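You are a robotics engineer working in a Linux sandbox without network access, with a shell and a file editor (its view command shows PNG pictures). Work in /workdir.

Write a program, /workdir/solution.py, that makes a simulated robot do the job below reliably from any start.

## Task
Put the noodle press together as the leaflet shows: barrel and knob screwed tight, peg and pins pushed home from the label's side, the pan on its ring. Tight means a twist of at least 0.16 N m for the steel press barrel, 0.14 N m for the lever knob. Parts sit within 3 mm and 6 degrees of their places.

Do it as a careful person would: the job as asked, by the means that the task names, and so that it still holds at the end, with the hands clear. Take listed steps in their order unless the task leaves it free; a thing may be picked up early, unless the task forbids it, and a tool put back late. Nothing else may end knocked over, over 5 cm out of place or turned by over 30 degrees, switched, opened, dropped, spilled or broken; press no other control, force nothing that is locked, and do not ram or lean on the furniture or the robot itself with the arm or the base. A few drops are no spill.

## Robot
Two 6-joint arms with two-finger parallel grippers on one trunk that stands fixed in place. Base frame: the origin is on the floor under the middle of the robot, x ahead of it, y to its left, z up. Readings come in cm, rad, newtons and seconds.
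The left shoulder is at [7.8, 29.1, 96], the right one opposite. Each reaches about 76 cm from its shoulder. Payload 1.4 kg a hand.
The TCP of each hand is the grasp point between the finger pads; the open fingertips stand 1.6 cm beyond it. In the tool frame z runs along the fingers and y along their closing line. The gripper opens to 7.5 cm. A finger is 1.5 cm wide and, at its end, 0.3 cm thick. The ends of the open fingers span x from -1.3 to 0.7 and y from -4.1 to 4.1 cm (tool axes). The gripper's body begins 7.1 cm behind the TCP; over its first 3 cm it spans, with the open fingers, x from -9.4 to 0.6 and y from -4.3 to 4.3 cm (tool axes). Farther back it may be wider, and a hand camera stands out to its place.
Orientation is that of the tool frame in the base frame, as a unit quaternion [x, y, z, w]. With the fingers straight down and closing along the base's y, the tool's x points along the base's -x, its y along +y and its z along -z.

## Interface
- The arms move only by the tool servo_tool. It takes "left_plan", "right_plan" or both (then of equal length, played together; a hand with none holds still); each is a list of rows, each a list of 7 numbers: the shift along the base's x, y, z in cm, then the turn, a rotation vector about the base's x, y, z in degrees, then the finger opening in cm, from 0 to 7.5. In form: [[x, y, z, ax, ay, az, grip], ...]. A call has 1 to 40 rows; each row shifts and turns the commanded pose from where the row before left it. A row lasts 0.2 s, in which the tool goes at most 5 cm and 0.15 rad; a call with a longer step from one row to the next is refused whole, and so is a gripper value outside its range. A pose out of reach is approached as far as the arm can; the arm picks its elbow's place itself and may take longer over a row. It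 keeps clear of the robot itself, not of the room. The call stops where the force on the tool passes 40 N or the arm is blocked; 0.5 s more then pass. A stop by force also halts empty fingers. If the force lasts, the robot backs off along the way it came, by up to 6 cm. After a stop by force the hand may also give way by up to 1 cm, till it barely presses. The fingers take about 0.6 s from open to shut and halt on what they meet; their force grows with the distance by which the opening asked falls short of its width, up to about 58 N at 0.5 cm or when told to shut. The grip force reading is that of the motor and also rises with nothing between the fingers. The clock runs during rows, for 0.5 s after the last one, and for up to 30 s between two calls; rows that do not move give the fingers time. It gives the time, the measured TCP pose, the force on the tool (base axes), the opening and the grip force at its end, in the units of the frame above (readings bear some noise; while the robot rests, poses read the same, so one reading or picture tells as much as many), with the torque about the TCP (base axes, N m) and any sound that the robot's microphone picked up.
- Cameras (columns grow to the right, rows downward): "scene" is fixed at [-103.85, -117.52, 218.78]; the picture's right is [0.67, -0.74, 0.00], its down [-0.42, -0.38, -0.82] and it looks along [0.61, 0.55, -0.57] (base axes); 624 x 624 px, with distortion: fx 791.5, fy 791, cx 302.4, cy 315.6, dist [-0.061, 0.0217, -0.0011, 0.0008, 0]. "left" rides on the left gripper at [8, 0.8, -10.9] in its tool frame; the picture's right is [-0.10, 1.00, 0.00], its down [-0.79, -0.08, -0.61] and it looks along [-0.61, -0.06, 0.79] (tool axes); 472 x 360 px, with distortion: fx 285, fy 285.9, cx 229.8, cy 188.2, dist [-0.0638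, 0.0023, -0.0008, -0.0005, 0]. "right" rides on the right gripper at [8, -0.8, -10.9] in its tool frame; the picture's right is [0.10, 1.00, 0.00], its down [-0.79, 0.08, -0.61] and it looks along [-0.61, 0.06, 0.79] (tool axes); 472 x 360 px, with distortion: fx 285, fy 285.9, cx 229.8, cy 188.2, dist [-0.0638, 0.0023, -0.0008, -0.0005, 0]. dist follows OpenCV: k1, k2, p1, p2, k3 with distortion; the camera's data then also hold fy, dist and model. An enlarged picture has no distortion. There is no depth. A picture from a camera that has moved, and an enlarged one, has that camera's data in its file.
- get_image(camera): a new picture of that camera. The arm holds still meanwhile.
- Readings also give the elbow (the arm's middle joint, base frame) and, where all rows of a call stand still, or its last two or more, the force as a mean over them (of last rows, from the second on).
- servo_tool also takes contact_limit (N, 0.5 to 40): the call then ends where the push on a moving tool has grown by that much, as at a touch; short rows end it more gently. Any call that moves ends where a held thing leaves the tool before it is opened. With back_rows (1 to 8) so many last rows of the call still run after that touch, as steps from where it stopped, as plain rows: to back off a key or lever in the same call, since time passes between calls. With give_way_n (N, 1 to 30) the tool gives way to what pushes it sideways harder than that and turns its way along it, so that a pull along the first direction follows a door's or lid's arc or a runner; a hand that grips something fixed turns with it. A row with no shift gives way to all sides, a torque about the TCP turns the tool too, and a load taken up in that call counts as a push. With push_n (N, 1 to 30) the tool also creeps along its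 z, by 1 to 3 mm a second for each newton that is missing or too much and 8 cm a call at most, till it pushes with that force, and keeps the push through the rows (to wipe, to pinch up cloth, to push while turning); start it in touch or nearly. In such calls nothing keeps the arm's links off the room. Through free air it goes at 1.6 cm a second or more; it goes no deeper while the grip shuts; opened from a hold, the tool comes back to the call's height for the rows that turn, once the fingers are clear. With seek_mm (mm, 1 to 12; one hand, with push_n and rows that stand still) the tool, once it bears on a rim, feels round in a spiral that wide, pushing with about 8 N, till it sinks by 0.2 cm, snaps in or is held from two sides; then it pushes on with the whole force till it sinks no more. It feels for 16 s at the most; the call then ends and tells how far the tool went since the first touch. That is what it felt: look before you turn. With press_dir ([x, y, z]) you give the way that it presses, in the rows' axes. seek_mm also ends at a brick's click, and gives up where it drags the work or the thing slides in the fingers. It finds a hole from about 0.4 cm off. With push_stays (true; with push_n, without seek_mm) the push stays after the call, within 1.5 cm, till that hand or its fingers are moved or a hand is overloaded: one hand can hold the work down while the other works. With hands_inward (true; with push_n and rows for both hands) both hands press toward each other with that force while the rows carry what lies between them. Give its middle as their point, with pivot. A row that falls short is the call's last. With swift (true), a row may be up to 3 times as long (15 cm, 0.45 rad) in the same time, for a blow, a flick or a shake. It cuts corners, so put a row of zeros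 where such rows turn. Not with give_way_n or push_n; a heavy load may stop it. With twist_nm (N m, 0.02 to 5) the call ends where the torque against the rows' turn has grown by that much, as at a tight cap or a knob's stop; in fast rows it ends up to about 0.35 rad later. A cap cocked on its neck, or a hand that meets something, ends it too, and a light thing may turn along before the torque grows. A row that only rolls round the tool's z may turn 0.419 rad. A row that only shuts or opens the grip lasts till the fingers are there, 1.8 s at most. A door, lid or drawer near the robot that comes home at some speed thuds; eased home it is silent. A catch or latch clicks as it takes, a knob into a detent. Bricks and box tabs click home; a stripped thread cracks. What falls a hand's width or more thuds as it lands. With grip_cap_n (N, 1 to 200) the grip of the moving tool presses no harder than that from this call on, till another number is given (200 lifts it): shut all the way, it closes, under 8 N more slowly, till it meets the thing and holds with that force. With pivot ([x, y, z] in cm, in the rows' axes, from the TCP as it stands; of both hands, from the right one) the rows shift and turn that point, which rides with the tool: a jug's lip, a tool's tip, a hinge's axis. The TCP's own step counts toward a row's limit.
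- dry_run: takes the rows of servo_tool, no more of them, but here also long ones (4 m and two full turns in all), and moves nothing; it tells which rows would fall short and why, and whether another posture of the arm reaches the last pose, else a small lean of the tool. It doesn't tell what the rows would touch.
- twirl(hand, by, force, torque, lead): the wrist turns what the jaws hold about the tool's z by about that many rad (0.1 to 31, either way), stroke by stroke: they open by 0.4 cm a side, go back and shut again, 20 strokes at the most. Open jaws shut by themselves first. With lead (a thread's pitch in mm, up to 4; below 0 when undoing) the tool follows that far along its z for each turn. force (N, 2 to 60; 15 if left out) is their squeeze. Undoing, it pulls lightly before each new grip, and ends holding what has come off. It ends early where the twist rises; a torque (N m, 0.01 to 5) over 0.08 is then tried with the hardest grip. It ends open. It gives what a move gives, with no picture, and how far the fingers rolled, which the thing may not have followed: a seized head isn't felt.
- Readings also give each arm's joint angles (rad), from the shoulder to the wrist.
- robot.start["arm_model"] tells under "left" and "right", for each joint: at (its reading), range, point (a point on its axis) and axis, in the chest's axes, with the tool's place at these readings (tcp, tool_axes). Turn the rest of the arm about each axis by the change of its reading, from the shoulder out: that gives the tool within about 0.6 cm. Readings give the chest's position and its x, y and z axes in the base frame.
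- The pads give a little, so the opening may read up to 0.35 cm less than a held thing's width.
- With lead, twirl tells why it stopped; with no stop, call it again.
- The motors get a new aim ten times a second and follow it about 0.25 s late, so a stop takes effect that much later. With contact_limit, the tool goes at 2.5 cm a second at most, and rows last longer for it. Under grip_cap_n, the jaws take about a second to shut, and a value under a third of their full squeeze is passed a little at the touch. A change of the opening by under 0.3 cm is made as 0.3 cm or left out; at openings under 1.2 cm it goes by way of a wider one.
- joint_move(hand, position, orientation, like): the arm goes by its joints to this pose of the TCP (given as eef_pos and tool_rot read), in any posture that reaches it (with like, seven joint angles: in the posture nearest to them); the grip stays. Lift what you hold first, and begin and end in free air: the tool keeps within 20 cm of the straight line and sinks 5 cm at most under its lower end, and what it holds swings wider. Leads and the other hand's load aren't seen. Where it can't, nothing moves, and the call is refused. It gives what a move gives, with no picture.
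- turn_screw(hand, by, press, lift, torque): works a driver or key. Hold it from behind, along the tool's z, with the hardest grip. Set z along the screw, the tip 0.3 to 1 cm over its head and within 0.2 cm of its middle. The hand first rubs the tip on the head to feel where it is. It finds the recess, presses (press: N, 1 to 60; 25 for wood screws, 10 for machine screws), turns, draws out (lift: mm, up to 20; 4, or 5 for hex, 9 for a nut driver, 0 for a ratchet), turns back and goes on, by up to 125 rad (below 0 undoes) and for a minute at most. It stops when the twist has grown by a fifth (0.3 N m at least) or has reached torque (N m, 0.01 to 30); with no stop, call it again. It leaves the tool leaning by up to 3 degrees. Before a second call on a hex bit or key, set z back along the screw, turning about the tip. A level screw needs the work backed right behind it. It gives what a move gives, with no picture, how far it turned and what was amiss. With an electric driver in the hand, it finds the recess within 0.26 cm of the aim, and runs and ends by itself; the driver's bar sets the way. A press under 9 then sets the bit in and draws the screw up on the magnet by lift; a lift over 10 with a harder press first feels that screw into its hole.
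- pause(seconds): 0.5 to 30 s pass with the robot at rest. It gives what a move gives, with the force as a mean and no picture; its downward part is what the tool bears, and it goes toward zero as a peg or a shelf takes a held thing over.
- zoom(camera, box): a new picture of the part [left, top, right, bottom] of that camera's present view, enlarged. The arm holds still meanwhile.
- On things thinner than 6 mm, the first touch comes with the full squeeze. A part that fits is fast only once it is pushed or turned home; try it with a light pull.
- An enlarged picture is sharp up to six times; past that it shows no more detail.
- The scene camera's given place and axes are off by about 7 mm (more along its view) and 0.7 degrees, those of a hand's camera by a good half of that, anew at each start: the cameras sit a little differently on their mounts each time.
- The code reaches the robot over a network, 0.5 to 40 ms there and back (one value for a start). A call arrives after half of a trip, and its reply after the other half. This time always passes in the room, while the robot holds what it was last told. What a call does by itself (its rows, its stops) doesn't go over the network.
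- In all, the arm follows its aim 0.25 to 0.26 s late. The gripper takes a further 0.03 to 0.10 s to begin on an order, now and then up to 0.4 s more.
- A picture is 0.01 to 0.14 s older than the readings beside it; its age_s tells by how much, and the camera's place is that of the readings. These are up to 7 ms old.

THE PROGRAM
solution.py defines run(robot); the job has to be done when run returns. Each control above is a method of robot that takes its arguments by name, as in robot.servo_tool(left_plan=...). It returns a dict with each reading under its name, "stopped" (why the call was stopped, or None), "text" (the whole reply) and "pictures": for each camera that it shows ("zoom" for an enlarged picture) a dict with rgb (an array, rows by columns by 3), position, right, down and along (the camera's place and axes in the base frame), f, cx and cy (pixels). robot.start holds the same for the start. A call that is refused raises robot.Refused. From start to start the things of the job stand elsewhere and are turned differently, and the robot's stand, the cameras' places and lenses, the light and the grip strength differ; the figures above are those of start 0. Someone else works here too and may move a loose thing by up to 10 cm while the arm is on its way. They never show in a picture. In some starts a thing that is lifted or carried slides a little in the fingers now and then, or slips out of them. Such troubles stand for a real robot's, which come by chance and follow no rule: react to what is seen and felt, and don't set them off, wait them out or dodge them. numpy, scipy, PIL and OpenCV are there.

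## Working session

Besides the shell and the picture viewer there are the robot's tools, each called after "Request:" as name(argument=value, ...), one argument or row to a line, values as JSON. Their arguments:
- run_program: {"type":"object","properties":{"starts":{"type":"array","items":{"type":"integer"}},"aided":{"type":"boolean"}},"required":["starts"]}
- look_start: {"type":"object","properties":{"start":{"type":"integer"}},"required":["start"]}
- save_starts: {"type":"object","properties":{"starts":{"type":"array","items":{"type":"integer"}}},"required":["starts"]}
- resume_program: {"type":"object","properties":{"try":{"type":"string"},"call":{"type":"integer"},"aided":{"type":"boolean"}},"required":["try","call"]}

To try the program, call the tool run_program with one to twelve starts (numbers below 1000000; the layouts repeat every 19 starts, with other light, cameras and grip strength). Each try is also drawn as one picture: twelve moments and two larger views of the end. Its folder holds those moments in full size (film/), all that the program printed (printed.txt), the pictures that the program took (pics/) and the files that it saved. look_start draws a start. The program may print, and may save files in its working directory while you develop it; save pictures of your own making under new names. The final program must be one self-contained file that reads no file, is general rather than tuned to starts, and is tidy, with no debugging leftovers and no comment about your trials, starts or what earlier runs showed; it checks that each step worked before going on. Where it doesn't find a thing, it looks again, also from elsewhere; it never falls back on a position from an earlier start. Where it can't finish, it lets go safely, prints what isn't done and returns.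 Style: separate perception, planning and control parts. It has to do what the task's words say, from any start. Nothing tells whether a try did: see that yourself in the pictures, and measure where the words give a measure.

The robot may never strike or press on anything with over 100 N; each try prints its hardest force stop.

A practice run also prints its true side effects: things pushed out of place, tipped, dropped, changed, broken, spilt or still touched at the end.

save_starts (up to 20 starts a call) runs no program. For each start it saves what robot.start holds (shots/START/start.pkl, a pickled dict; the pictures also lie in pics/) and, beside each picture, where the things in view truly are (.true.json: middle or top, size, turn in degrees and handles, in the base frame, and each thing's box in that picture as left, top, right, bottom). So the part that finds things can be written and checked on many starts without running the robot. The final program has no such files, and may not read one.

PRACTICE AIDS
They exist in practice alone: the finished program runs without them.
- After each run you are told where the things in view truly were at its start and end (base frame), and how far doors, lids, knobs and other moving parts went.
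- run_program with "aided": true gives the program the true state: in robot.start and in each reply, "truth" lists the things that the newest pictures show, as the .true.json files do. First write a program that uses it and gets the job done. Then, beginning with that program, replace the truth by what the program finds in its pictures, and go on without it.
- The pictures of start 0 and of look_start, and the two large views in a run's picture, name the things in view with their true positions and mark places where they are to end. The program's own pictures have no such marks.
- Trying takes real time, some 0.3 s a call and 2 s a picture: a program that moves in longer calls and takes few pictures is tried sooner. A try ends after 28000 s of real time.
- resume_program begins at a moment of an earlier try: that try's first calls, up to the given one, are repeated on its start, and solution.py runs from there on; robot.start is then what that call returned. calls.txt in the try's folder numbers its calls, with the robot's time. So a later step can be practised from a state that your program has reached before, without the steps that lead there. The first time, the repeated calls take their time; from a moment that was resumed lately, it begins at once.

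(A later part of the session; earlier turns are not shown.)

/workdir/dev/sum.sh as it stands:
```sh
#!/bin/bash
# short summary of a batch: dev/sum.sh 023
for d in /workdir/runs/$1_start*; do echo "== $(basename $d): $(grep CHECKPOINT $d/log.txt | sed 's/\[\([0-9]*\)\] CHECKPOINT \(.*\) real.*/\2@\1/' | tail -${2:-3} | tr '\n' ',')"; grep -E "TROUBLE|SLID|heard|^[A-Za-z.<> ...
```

Request:
run_program(
  starts=[38,39,40,42,44,45,46,49,51,54,55,56],
)

```text
start 38: the program ran to its end; ended at 1134 s after 612 calls; force stops 0; side effects: none; picture: runs/027_start38/film.png
truly, at the start (base frame, cm): noodle press stand middle [52.9, 15.2, 83.9], turned -87.0 degrees; brass noodle die middle [61.3, 42.9, 75.2], turned -36.0 degrees; forked plunger middle [52.4, 40.0, 79.0], turned 163.0 degrees; press upright middle [55.1, -18.6, 82.5], turned 0.0 degrees; press upright middle [36.4, 24.6, 82.5], turned -130.0 degrees; head block middle [34.7, 3.2, 74.9], turned -87.0 degrees; press lever middle [28.0, 31.1, 75.3], turned 93.0 degrees; long wooden peg middle [29.9, 10.4, 74.6], turned -104.0 degrees; red-headed steel pin middle [30.4, -24.8, 74.6], turned -137.0 degrees; red-headed steel pin middle [56.5, -25.8, 74.6], turned 82.0 degrees; small noodle pan middle [44.7, 57.0, 76.0], turned -162.0 degrees; steel press barrel middle [38.3, 40.7, 76.5], turned 119.0 degrees; lever knob middle [63.6, -7.6, 75.7], turned -87.0 degrees; pin rest middle [34.5, -10.0, 75.0], turned -90.0 degrees; slotted block middle [52.0, -7.0, 75.3], turned -90.0 degrees
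truly, at the end (base frame, cm): noodle press stand middle [44.6, 24.2, 83.9], turned -162.0 degrees; forked plunger middle [40.8, 23.0, 90.0], turned -163.0 degrees; press upright middle [27.2, 32.1, 74.8], turned 115.0 degrees; press upright middle [54.2, 25.4, 91.0], turned -162.0 degrees; head block middle [34.7, 3.2, 74.9], turned -87.0 degrees; press lever middle [34.0, 64.7, 75.3], turned -94.0 degrees; long wooden peg middle [46.4, -29.5, 74.6], turned -168.0 degrees; red-headed steel pin middle [56.5, -25.8, 74.6], turned 82.0 degrees; small noodle pan middle [44.7, 57.0, 76.0], turned -162.0 degrees; lever knob middle [63.6, -7.6, 75.7], turned -87.0 degrees
Stuck('no way to take the upright')
END 612 4

start 39: the program ran to its end; ended at 1649 s after 1008 calls; force stops 0; side effects: np peg on the floor; picture: runs/027_start39/film.png
truly, at the start (base frame, cm): noodle press stand middle [54.1, 26.9, 83.9], turned 94.0 degrees; brass noodle die middle [31.6, 51.6, 75.2], turned -62.0 degrees; forked plunger middle [60.4, 7.5, 79.0], turned 64.0 degrees; press upright middle [31.9, -4.3, 82.5], turned -28.0 degrees; press upright middle [65.6, -12.3, 82.5], turned -102.0 degrees; head block middle [67.7, 1.0, 74.9], turned -164.0 degrees; press lever middle [34.5, 22.0, 75.3], turned -109.0 degrees; long wooden peg middle [44.8, 1.9, 74.6], turned 5.0 degrees; red-headed steel pin middle [55.4, -13.0, 74.6], turned -114.0 degrees; red-headed steel pin middle [49.3, -20.5, 74.6], turned -123.0 degrees; small noodle pan middle [59.0, 62.0, 76.0], turned 5.0 degrees; steel press barrel middle [44.6, 49.3, 76.5], turned -71.0 degrees; lever knob middle [40.3, -18.2, 75.7], turned -148.0 degrees; pin rest middle [39.5, -5.0, 75.0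], turned -90.0 degrees; slotted block middle [57.0, -2.0, 75.3], turned -90.0 degrees
truly, at the end (base frame, cm): noodle press stand middle [40.5, 24.7, 83.9], turned -152.0 degrees; brass noodle die middle [36.9, 22.8, 85.9], turned -92.0 degrees; forked plunger middle [36.9, 22.8, 90.0], turned 28.0 degrees; press upright middle [49.7, 27.5, 91.0], turned 28.0 degrees; press upright middle [48.1, 30.7, 91.0], turned -152.0 degrees; head block middle [67.7, 1.0, 74.9], turned -164.0 degrees; press lever middle [39.0, 74.0, 75.3], turned -102.0 degrees; long wooden peg middle [-8.1, 64.3, 0.6], turned -133.0 degrees; red-headed steel pin middle [55.4, -13.0, 74.6], turned -114.0 degrees; red-headed steel pin middle [49.3, -20.5, 74.6], turned -123.0 degrees; small noodle pan middle [59.0, 62.0, 76.0], turned 5.0 degrees; steel press barrel middle [36.9, 22.8, 89.0], turned 64.0 degrees; lever knob middle [40.3, -18.2, 75.7], turned -148.0 degrees
Stuck('no way to take the peg')
END 1008 5

start 40: the program ran to its end; ended at 3513 s after 1867 calls; force stops 1, the hardest at 40 N; side effects: none; picture: runs/027_start40/film.png
truly, at the start (base frame, cm): noodle press stand middle [55.0, 10.3, 83.9], turned 77.0 degrees; brass noodle die middle [32.2, 25.0, 75.2], turned 68.0 degrees; forked plunger middle [30.9, 52.9, 79.0], turned 44.0 degrees; press upright middle [32.6, 5.9, 82.5], turned -73.0 degrees; press upright middle [46.2, -36.0, 82.5], turned 36.0 degrees; head block middle [61.0, -27.3, 74.9], turned -173.0 degrees; press lever middle [25.9, 15.4, 75.3], turned -88.0 degrees; long wooden peg middle [41.1, -16.1, 74.6], turned -170.0 degrees; red-headed steel pin middle [32.6, -17.0, 75.6], turned -72.0 degrees; red-headed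 steel pin middle [50.1, -24.4, 74.6], turned -1.0 degrees; small noodle pan middle [51.7, 45.6, 76.0], turned -160.0 degrees; steel press barrel middle [33.2, 42.6, 76.5], turned -13.0 degrees; lever knob middle [61.9, -13.1, 75.7], turned 88.0 degrees; pin rest middle [33.1, -16.8, 75.0], turned -72.0 degrees; slotted block middle [52.0, -12.0, 75.3], turned -90.0 degrees
truly, at the end (base frame, cm): noodle press stand middle [41.8, 23.7, 83.9], turned -160.0 degrees; brass noodle die middle [38.0, 22.2, 85.9], turned 80.0 degrees; forked plunger middle [38.0, 22.2, 90.0], turned 21.0 degrees; press upright middle [51.3, 25.3, 91.0], turned 21.0 degrees; press upright middle [50.1, 28.7, 91.0], turned 20.0 degrees; head block middle [50.7, 27.0, 98.4], turned -160.0 degrees; press lever middle [38.7, 22.5, 93.8], turned -159.0 degrees; long wooden peg middle [50.4, 27.6, 84.0], turned -160.0 degrees; red-headed steel pin middle [38.1, 22.1, 93.8], turned -159.0 degrees; red-headed steel pin middle [50.4, 27.6, 93.8], turned -159.0 degrees; small noodle pan middle [42.7, 62.2, 76.0], turned -120.0 degrees; steel press barrel middle [38.0, 22.2, 89.0], turned 117.0 degrees; lever knob middle [1.1, 19.5, 6.1], turned -18.0 degrees
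Stuck("can't find the knob")
END 1867 10

start 42: the program ran to its end; ended at 2452 s after 1558 calls; force stops 0; side effects: none; picture: runs/027_start42/film.png
truly, at the start (base frame, cm): noodle press stand middle [49.9, 6.5, 83.9], turned 117.0 degrees; brass noodle die middle [47.2, 28.9, 75.2], turned -36.0 degrees; forked plunger middle [25.8, 5.2, 79.0], turned -130.0 degrees; press upright middle [55.0, -24.9, 82.5], turned 10.0 degrees; press upright middle [67.6, -25.1, 82.5], turned 175.0 degrees; head block middle [52.3, -33.3, 74.9], turned -176.0 degrees; press lever middle [32.6, 46.9, 75.3], turned 112.0 degrees; long wooden peg middle [35.9, -16.0, 75.6], turned -96.0 degrees; red-headed steel pin middle [34.8, -38.3, 74.6], turned -176.0 degrees; red-headed steel pin middle [43.8, -16.3, 74.6], turned -180.0 degrees; small noodle pan middle [56.5, 48.5, 76.0], turned -84.0 degrees; steel press barrel middle [63.4, 32.7, 76.5], turned 82.0 degrees; lever knob middle [70.3, -30.6, 75.7], turned 148.0 degrees; pin rest middle [34.5, -20.9, 75.0], turned -96.0 degrees
truly, at the end (base frame, cm): noodle press stand middle [41.8, 24.0, 83.9], turned -159.0 degrees; forked plunger middle [38.0, 22.6, 90.0], turned 20.0 degrees; press upright middle [51.3, 25.7, 91.0], turned 21.0 degrees; press upright middle [50.0, 29.1, 91.0], turned 20.0 degrees; head block middle [50.6, 27.4, 98.4], turned -159.0 degrees; press lever middle [38.6, 22.9, 93.8], turned -160.0 degrees; long wooden peg middle [50.4, 28.1, 84.0], turned -159.0 degrees; red-headed steel pin middle [38.1, 22.6, 93.8], turned -159.0 degrees; red-headed steel pin middle [50.2, 28.4, 93.8], turned 20.0 degrees; small noodle pan middle [36.8, 25.7, 77.6], turned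 -159.0 degrees; steel press barrel middle [38.0, 22.6, 89.0], turned -151.0 degrees
Stuck('no view for the left camera')
END 1558 12

start 44: the program ran to its end; ended at 1924 s after 933 calls; force stops 0; side effects: none; picture: runs/027_start44/film.png
truly, at the start (base frame, cm): noodle press stand middle [52.0, 23.8, 83.9], turned -94.0 degrees; brass noodle die middle [28.7, 19.8, 75.2], turned 119.0 degrees; forked plunger middle [36.1, 65.8, 79.0], turned -17.0 degrees; press upright middle [29.2, -4.5, 82.5], turned 93.0 degrees; press upright middle [49.9, -11.5, 82.5], turned -154.0 degrees; head block middle [74.6, -9.6, 74.9], turned -159.0 degrees; press lever middle [37.8, 44.0, 75.3], turned 91.0 degrees; long wooden peg middle [32.8, -20.9, 74.6], turned 119.0 degrees; red-headed steel pin middle [36.2, 21.8, 74.6], turned 150.0 degrees; red-headed steel pin middle [52.3, -20.3, 74.6], turned -78.0 degrees; small noodle pan middle [64.7, 61.7, 76.0], turned -74.0 degrees; steel press barrel middle [31.5, 57.5, 76.5], turned -113.0 degrees; lever knob middle [36.6, -28.8, 75.7], turned 76.0 degrees; pin rest middle [34.5, -5.0, 75.0], turned -90.0 degrees; slotted block middle [52.0, -2.0, 75.3], turned -90.0 degrees
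truly, at the end (base frame, cm): noodle press stand middle [42.7, 24.3, 83.9], turned -164.0 degrees; forked plunger middle [38.9, 23.2, 90.0], turned 16.0 degrees; press upright middle [52.3, 25.3, 91.0], turned -164.0 degrees; press upright middle [51.3, 28.7, 91.0], turned -163.0 degrees; head block middle [72.9, -10.2, 74.9], turned -163.0 degrees; press lever middle [39.6, 23.5, 93.8], turned -164.0 degrees; long wooden peg middle [51.6, 27.7, 84.0], turned -164.0 degrees; red-headed steel pin middle [51.6, 27.6, 93.8], turned -163.0 degrees; red-headed steel pin middle [38.9, 23.1, 93.8], turned -164.0 degrees; small noodle pan middle [64.7, 61.7, 76.0], turned -74.0 degrees; steel press barrel middle [38.9, 23.2, 89.0], turned 21.0 degrees; lever knob middle [36.6, -28.8, 75.7], turned 76.0 degrees
Stuck('the head is not where it was')
END 933 9

start 45: the program ran to its end; ended at 1152 s after 794 calls; force stops 0; side effects: np cheek is still touched; picture: runs/027_start45/film.png
truly, at the start (base frame, cm): noodle press stand middle [54.3, 26.0, 83.9], turned -91.0 degrees; brass noodle die middle [48.4, 45.5, 75.2], turned -9.0 degrees; forked plunger middle [38.1, 58.0, 79.0], turned 164.0 degrees; press upright middle [67.1, -22.0, 82.5], turned 57.0 degrees; press upright middle [29.6, -11.0, 82.5], turned 147.0 degrees; head block middle [73.2, -7.9, 74.9], turned -122.0 degrees; press lever middle [34.8, 23.2, 75.3], turned -128.0 degrees; long wooden peg middle [34.6, 6.2, 75.6], turned -76.0 degrees; red-headed steel pin middle [40.8, -24.2, 74.6], turned -149.0 degrees; red-headed steel pin middle [25.4, 5.2, 74.6], turned 16.0 degrees; small noodle pan middle [71.0, 60.3, 76.0], turned 163.0 degrees; steel press barrel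 middle [39.7, 42.1, 76.5], turned 150.0 degrees; lever knob middle [40.4, -16.3, 75.7], turned -119.0 degrees; pin rest middle [34.9, 1.1, 75.0], turned -76.0 degrees; slotted block middle [52.0, -2.0, 75.3], turned -90.0 degrees
truly, at the end (base frame, cm): noodle press stand middle [40.4, 25.4, 83.9], turned -154.0 degrees; brass noodle die middle [36.8, 23.6, 85.9], turned -34.0 degrees; forked plunger middle [36.8, 23.6, 90.1], turned -151.0 degrees; press upright middle [43.7, 29.0, 90.3], turned 26.0 degrees; press upright middle [49.6, 28.0, 96.9], turned -152.0 degrees; head block middle [73.2, -7.9, 74.9], turned -122.0 degrees; press lever middle [31.0, 66.2, 75.3], turned -96.0 degrees; long wooden peg middle [34.6, 6.2, 75.6], turned -76.0 degrees; red-headed steel pin middle [40.8, -24.2, 74.6], turned -149.0 degrees; red-headed steel pin middle [25.4, 5.2, 74.6], turned 16.0 degrees; small noodle pan middle [71.0, 60.3, 76.0], turned 163.0 degrees; steel press barrel middle [36.8, 23.6, 89.0], turned -120.0 degrees; lever knob middle [40.4, -16.3, 75.7], turned -119.0 degrees; noodle press leaflet middle [81.7, 25.5, 87.3], turned -90.0 degrees; slotted block middle [52.0, -2.0, 75.3], turned -90.0 degrees; pin rest middle [34.9, 1.1, 75.0], turned -76.0 degrees
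Stuck('no room for the left arm')
END 794 4

start 46: the program ran to its end; ended at 1651 s after 943 calls; force stops 1, the hardest at 68 N; side effects: none; picture: runs/027_start46/film.png
truly, at the start (base frame, cm): noodle press stand middle [53.6, 27.5, 83.9], turned -64.0 degrees; brass noodle die middle [55.8, 51.9, 75.2], turned 43.0 degrees; forked plunger middle [30.3, 50.0, 79.0], turned 106.0 degrees; press upright middle [56.8, -14.9, 82.5], turned -55.0 degrees; press upright middle [39.6, -3.2, 82.5], turned -72.0 degrees; head block middle [70.3, -6.4, 74.9], turned -94.0 degrees; press lever middle [31.9, 32.7, 75.3], turned -111.0 degrees; long wooden peg middle [27.1, 11.2, 74.6], turned 22.0 degrees; red-headed steel pin middle [37.4, -11.4, 74.6], turned 77.0 degrees; red-headed steel pin middle [45.4, -12.7, 74.6], turned 23.0 degrees; small noodle pan middle [64.1, 70.0, 76.0], turned 15.0 degrees; steel press barrel middle [35.1, 60.7, 76.5], turned -120.0 degrees; lever knob middle [37.0, -18.4, 75.7], turned 77.0 degrees
truly, at the end (base frame, cm): noodle press stand middle [43.5, 21.7, 83.9], turned -171.0 degrees; brass noodle die middle [39.6, 21.1, 85.9], turned 9.0 degrees; forked plunger middle [39.6, 21.2, 90.0], turned 14.0 degrees; press upright middle [52.6, 25.1, 91.0], turned 9.0 degrees; press upright middle [53.2, 21.4, 91.0], turned 9.0 degrees; head block middle [70.3, -6.4, 74.9], turned -94.0 degrees; press lever middle [30.1, 18.9, 87.4], turned -166.0 degrees; long wooden peg middle [52.8, 23.9, 84.0], turned -171.0 degrees; red-headed steel pin middle [51.5, 28.7, 93.5], turned -159.0 degrees; red-headed steel pin middle [45.4, -12.7, 74.6], turned 23.0 degrees; small noodle pan middle [64.1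, 70.0, 76.0], turned 15.0 degrees; steel press barrel middle [39.6, 21.1, 89.0], turned -160.0 degrees; lever knob middle [37.0, -18.4, 75.7], turned 77.0 degrees; noodle press leaflet middle [79.3, 34.3, 87.3], turned -90.0 degrees
Stuck('no room for the left arm')
END 943 7

start 49: the program ran to its end; ended at 1349 s after 781 calls; force stops 0; side effects: none; picture: runs/027_start49/film.png
truly, at the start (base frame, cm): noodle press stand middle [45.0, 14.5, 83.9], turned -91.0 degrees; brass noodle die middle [57.7, 25.8, 75.2], turned -74.0 degrees; forked plunger middle [43.8, 43.6, 79.0], turned -164.0 degrees; press upright middle [54.1, -23.5, 82.5], turned 98.0 degrees; press upright middle [58.1, 7.4, 82.5], turned -131.0 degrees; head block middle [42.3, -28.3, 74.9], turned 106.0 degrees; press lever middle [30.4, 21.6, 75.3], turned -93.0 degrees; long wooden peg middle [36.0, -10.5, 74.6], turned 25.0 degrees; red-headed steel pin middle [59.1, -30.1, 74.6], turned 117.0 degrees; red-headed steel pin middle [20.0, -13.0, 74.6], turned -176.0 degrees; small noodle pan middle [35.3, 57.0, 76.0], turned 131.0 degrees; steel press barrel middle [62.8, 41.6, 76.5], turned 130.0 degrees; lever knob middle [57.2, -16.5, 75.7], turned -39.0 degrees; pin rest middle [29.5, -15.0, 75.0], turned -90.0 degrees
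truly, at the end (base frame, cm): noodle press stand middle [42.0, 23.7, 83.9], turned -162.0 degrees; press upright middle [50.4, 28.3, 91.0], turned -161.0 degrees; press upright middle [51.6, 25.0, 91.0], turned -161.0 degrees; head block middle [42.3, -28.3, 74.9], turned 106.0 degrees; press lever middle [38.9, 22.6, 93.8], turned -161.0 degrees; red-headed steel pin middle [50.8, 27.3, 93.8], turned -160.0 degrees; red-headed steel pin middle [18.5, -11.9, 74.7], turned 170.0 degrees; small noodle pan middle [35.3, 57.0, 76.0], turned 131.0 degrees; lever knob middle [57.2, -16.5, 75.7], turned -39.0 degrees
Stuck('no way to take the pin')
END 781 8

start 51: the program ran to its end; ended at 1392 s after 765 calls; force stops 0; side effects: none; picture: runs/027_start51/film.png
truly, at the start (base frame, cm): noodle press stand middle [44.8, 19.9, 83.9], turned 90.0 degrees; brass noodle die middle [42.4, 45.4, 75.2], turned 114.0 degrees; forked plunger middle [59.3, 55.3, 79.0], turned -69.0 degrees; press upright middle [40.6, 0.2, 82.5], turned -169.0 degrees; press upright middle [61.9, 5.5, 82.5], turned 159.0 degrees; head block middle [53.7, -10.9, 74.9], turned -100.0 degrees; press lever middle [60.3, 29.8, 75.3], turned 88.0 degrees; long wooden peg middle [31.8, 16.5, 74.6], turned -8.0 degrees; red-headed steel pin middle [53.7, -21.6, 74.6], turned -141.0 degrees; red-headed steel pin middle [32.3, -17.5, 74.6], turned -10.0 degrees; small noodle pan middle [45.3, 57.2, 76.0], turned 89.0 degrees; steel press barrel middle [30.9, 52.8, 76.5], turned -25.0 degrees; lever knob middle [28.3, 2.9, 75.7], turned -84.0 degrees; pin rest middle [34.5, -5.0, 75.0], turned -90.0 degrees
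truly, at the end (base frame, cm): noodle press stand middle [42.6, 23.2, 83.9], turned -155.0 degrees; brass noodle die middle [38.9, 21.5, 85.9], turned 144.0 degrees; forked plunger middle [38.9, 21.5, 90.0], turned -155.0 degrees; press upright middle [51.9, 25.5, 91.0], turned -156.0 degrees; press upright middle [50.4, 28.8, 91.0], turned -155.0 degrees; head block middle [51.1, 27.2, 98.4], turned -155.0 degrees; press lever middle [39.6, 21.8, 93.8], turned -156.0 degrees; long wooden peg middle [50.9, 27.8, 84.0], turned -155.0 degrees; red-headed steel pin middle [38.9, 21.4, 93.8], turned -156.0 degrees; red-headed steel pin middle [50.9, 27.8, 93.8], turned -156.0 degrees; small noodle pan middle [45.3, 57.2, 76.0], turned 89.0 degrees; steel press barrel middle [38.9, 21.5, 89.0], turned 45.0 degrees; lever knob middle [40.5, 42.1, 75.7], turned 143.0 degrees
Stuck('no way to take the knob')
END 765 10

start 54: the program ran to its end; ended at 2638 s after 1720 calls; force stops 0; side effects: none; picture: runs/027_start54/film.png
truly, at the start (base frame, cm): noodle press stand middle [51.2, 23.5, 83.9], turned 40.0 degrees; brass noodle die middle [33.8, 50.8, 75.2], turned 117.0 degrees; forked plunger middle [27.9, 65.5, 79.0], turned -18.0 degrees; press upright middle [30.0, -20.6, 82.5], turned -173.0 degrees; press upright middle [48.9, -8.7, 82.5], turned -163.0 degrees; head block middle [49.6, -20.5, 74.9], turned -47.0 degrees; press lever middle [31.2, 24.8, 75.3], turned -92.0 degrees; long wooden peg middle [28.1, -8.2, 74.6], turned -176.0 degrees; red-headed steel pin middle [27.5, 18.6, 74.6], turned 1.0 degrees; red-headed steel pin middle [41.8, -14.4, 74.6], turned 13.0 degrees; small noodle pan middle [63.2, 60.3, 76.0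], turned 48.0 degrees; steel press barrel middle [44.3, 44.6, 76.5], turned 78.0 degrees; lever knob middle [70.3, -6.9, 75.7], turned 176.0 degrees; pin rest middle [34.5, -5.0, 75.0], turned -90.0 degrees; slotted block middle [52.0, -2.0, 75.3], turned -90.0 degrees
truly, at the end (base frame, cm): noodle press stand middle [41.6, 23.4, 83.9], turned -159.0 degrees; brass noodle die middle [37.8, 22.0, 85.9], turned -39.0 degrees; forked plunger middle [37.8, 22.0, 90.0], turned 21.0 degrees; press upright middle [49.7, 28.5, 91.0], turned -159.0 degrees; press upright middle [51.1, 25.2, 91.0], turned -159.0 degrees; head block middle [50.4, 26.9, 98.4], turned 21.0 degrees; press lever middle [38.5, 22.3, 93.8], turned -159.0 degrees; long wooden peg middle [50.1, 27.5, 84.0], turned -159.0 degrees; red-headed steel pin middle [50.1, 27.5, 93.8], turned -158.0 degrees; red-headed steel pin middle [37.9, 21.9, 93.8], turned -159.0 degrees; small noodle pan middle [36.5, 25.2, 77.6], turned -158.0 degrees; steel press barrel middle [37.8, 22.0, 89.0], turned 112.0 degrees; lever knob middle [26.9, 17.8, 95.8], turned -146.0 degrees
END 1720 12

start 55: the program ran to its end; ended at 818 s after 405 calls; force stops 1, the hardest at 40 N; side effects: none; picture: runs/027_start55/film.png
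truly, at the start (base frame, cm): noodle press stand middle [51.9, 7.3, 83.9], turned -105.0 degrees; brass noodle die middle [29.3, 29.5, 75.2], turned -165.0 degrees; forked plunger middle [31.4, 36.9, 79.0], turned -175.0 degrees; press upright middle [28.5, -13.1, 82.5], turned 62.0 degrees; press upright middle [51.6, -31.0, 82.5], turned -9.0 degrees; head block middle [68.3, -23.8, 74.9], turned -154.0 degrees; press lever middle [32.8, 8.3, 75.3], turned -111.0 degrees; long wooden peg middle [27.2, -21.8, 74.6], turned -31.0 degrees; red-headed steel pin middle [65.7, -14.0, 74.6], turned -41.0 degrees; red-headed steel pin middle [58.7, -34.0, 74.6], turned 132.0 degrees; small noodle pan middle [61.9, 44.1, 76.0], turned 33.0 degrees; steel press barrel middle [38.5, 40.5, 76.5], turned 74.0 degrees; lever knob middle [38.1, -37.5, 75.7], turned 179.0 degrees; pin rest middle [34.5, -20.0, 75.0], turned -90.0 degrees; slotted block middle [52.0, -17.0, 75.3], turned -90.0 degrees
truly, at the end (base frame, cm): 
Stuck('the die is not where it was')
END 405 0

start 56: the program ran to its end; ended at 4059 s after 2161 calls; force stops 0; side effects: np knob on the floor; picture: runs/027_start56/film.png
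truly, at the start (base frame, cm): noodle press stand middle [51.6, 12.3, 83.9], turned -13.0 degrees; brass noodle die middle [39.3, 37.1, 75.2], turned 67.0 degrees; forked plunger middle [28.7, 44.2, 79.0], turned -57.0 degrees; press upright middle [41.8, -13.8, 82.5], turned -167.0 degrees; press upright middle [51.2, -15.3, 82.5], turned -159.0 degrees; head block middle [73.2, -9.9, 74.9], turned -104.0 degrees; press lever middle [30.4, 22.1, 75.3], turned -80.0 degrees; long wooden peg middle [27.3, -18.9, 74.6], turned 151.0 degrees; red-headed steel pin middle [60.4, -21.7, 74.6], turned 112.0 degrees; red-headed steel pin middle [36.4, -26.8, 74.6], turned 112.0 degrees; small noodle pan middle [54.9, 54.5, 76.0], turned -114.0 degrees; steel press barrel middle [35.7, 47.9, 76.5], turned 6.0 degrees; lever knob middle [28.4, -5.4, 75.7], turned -80.0 degrees; pin rest middle [34.5, -10.0, 75.0], turned -90.0 degrees; slotted block middle [52.0, -7.0, 75.3], turned -90.0 degrees
truly, at the end (base frame, cm): noodle press stand middle [41.5, 23.4, 83.9], turned -161.0 degrees; brass noodle die middle [37.7, 22.0, 85.9], turned -41.0 degrees; forked plunger middle [37.7, 22.0, 90.0], turned -160.0 degrees; press upright middle [51.1, 24.8, 91.0], turned -161.0 degrees; press upright middle [49.8, 28.3, 91.0], turned -160.0 degrees; head block middle [50.4, 26.5, 98.4], turned -161.0 degrees; press lever middle [38.4, 22.3, 93.8], turned -160.0 degrees; long wooden peg middle [50.2, 27.2, 84.0], turned -161.0 degrees; red-headed steel pin middle [50.2, 27.2, 93.8], turned -161.0 degrees; red-headed steel pin middle [37.8, 21.9, 93.8], turned -160.0 degrees; small noodle pan middle [54.9, 54.5, 76.0], turned -114.0 degrees; steel press barrel middle [37.7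, 22.0, 89.0], turned 41.0 degrees
Stuck("can't find the knob")
END 2161 10
```

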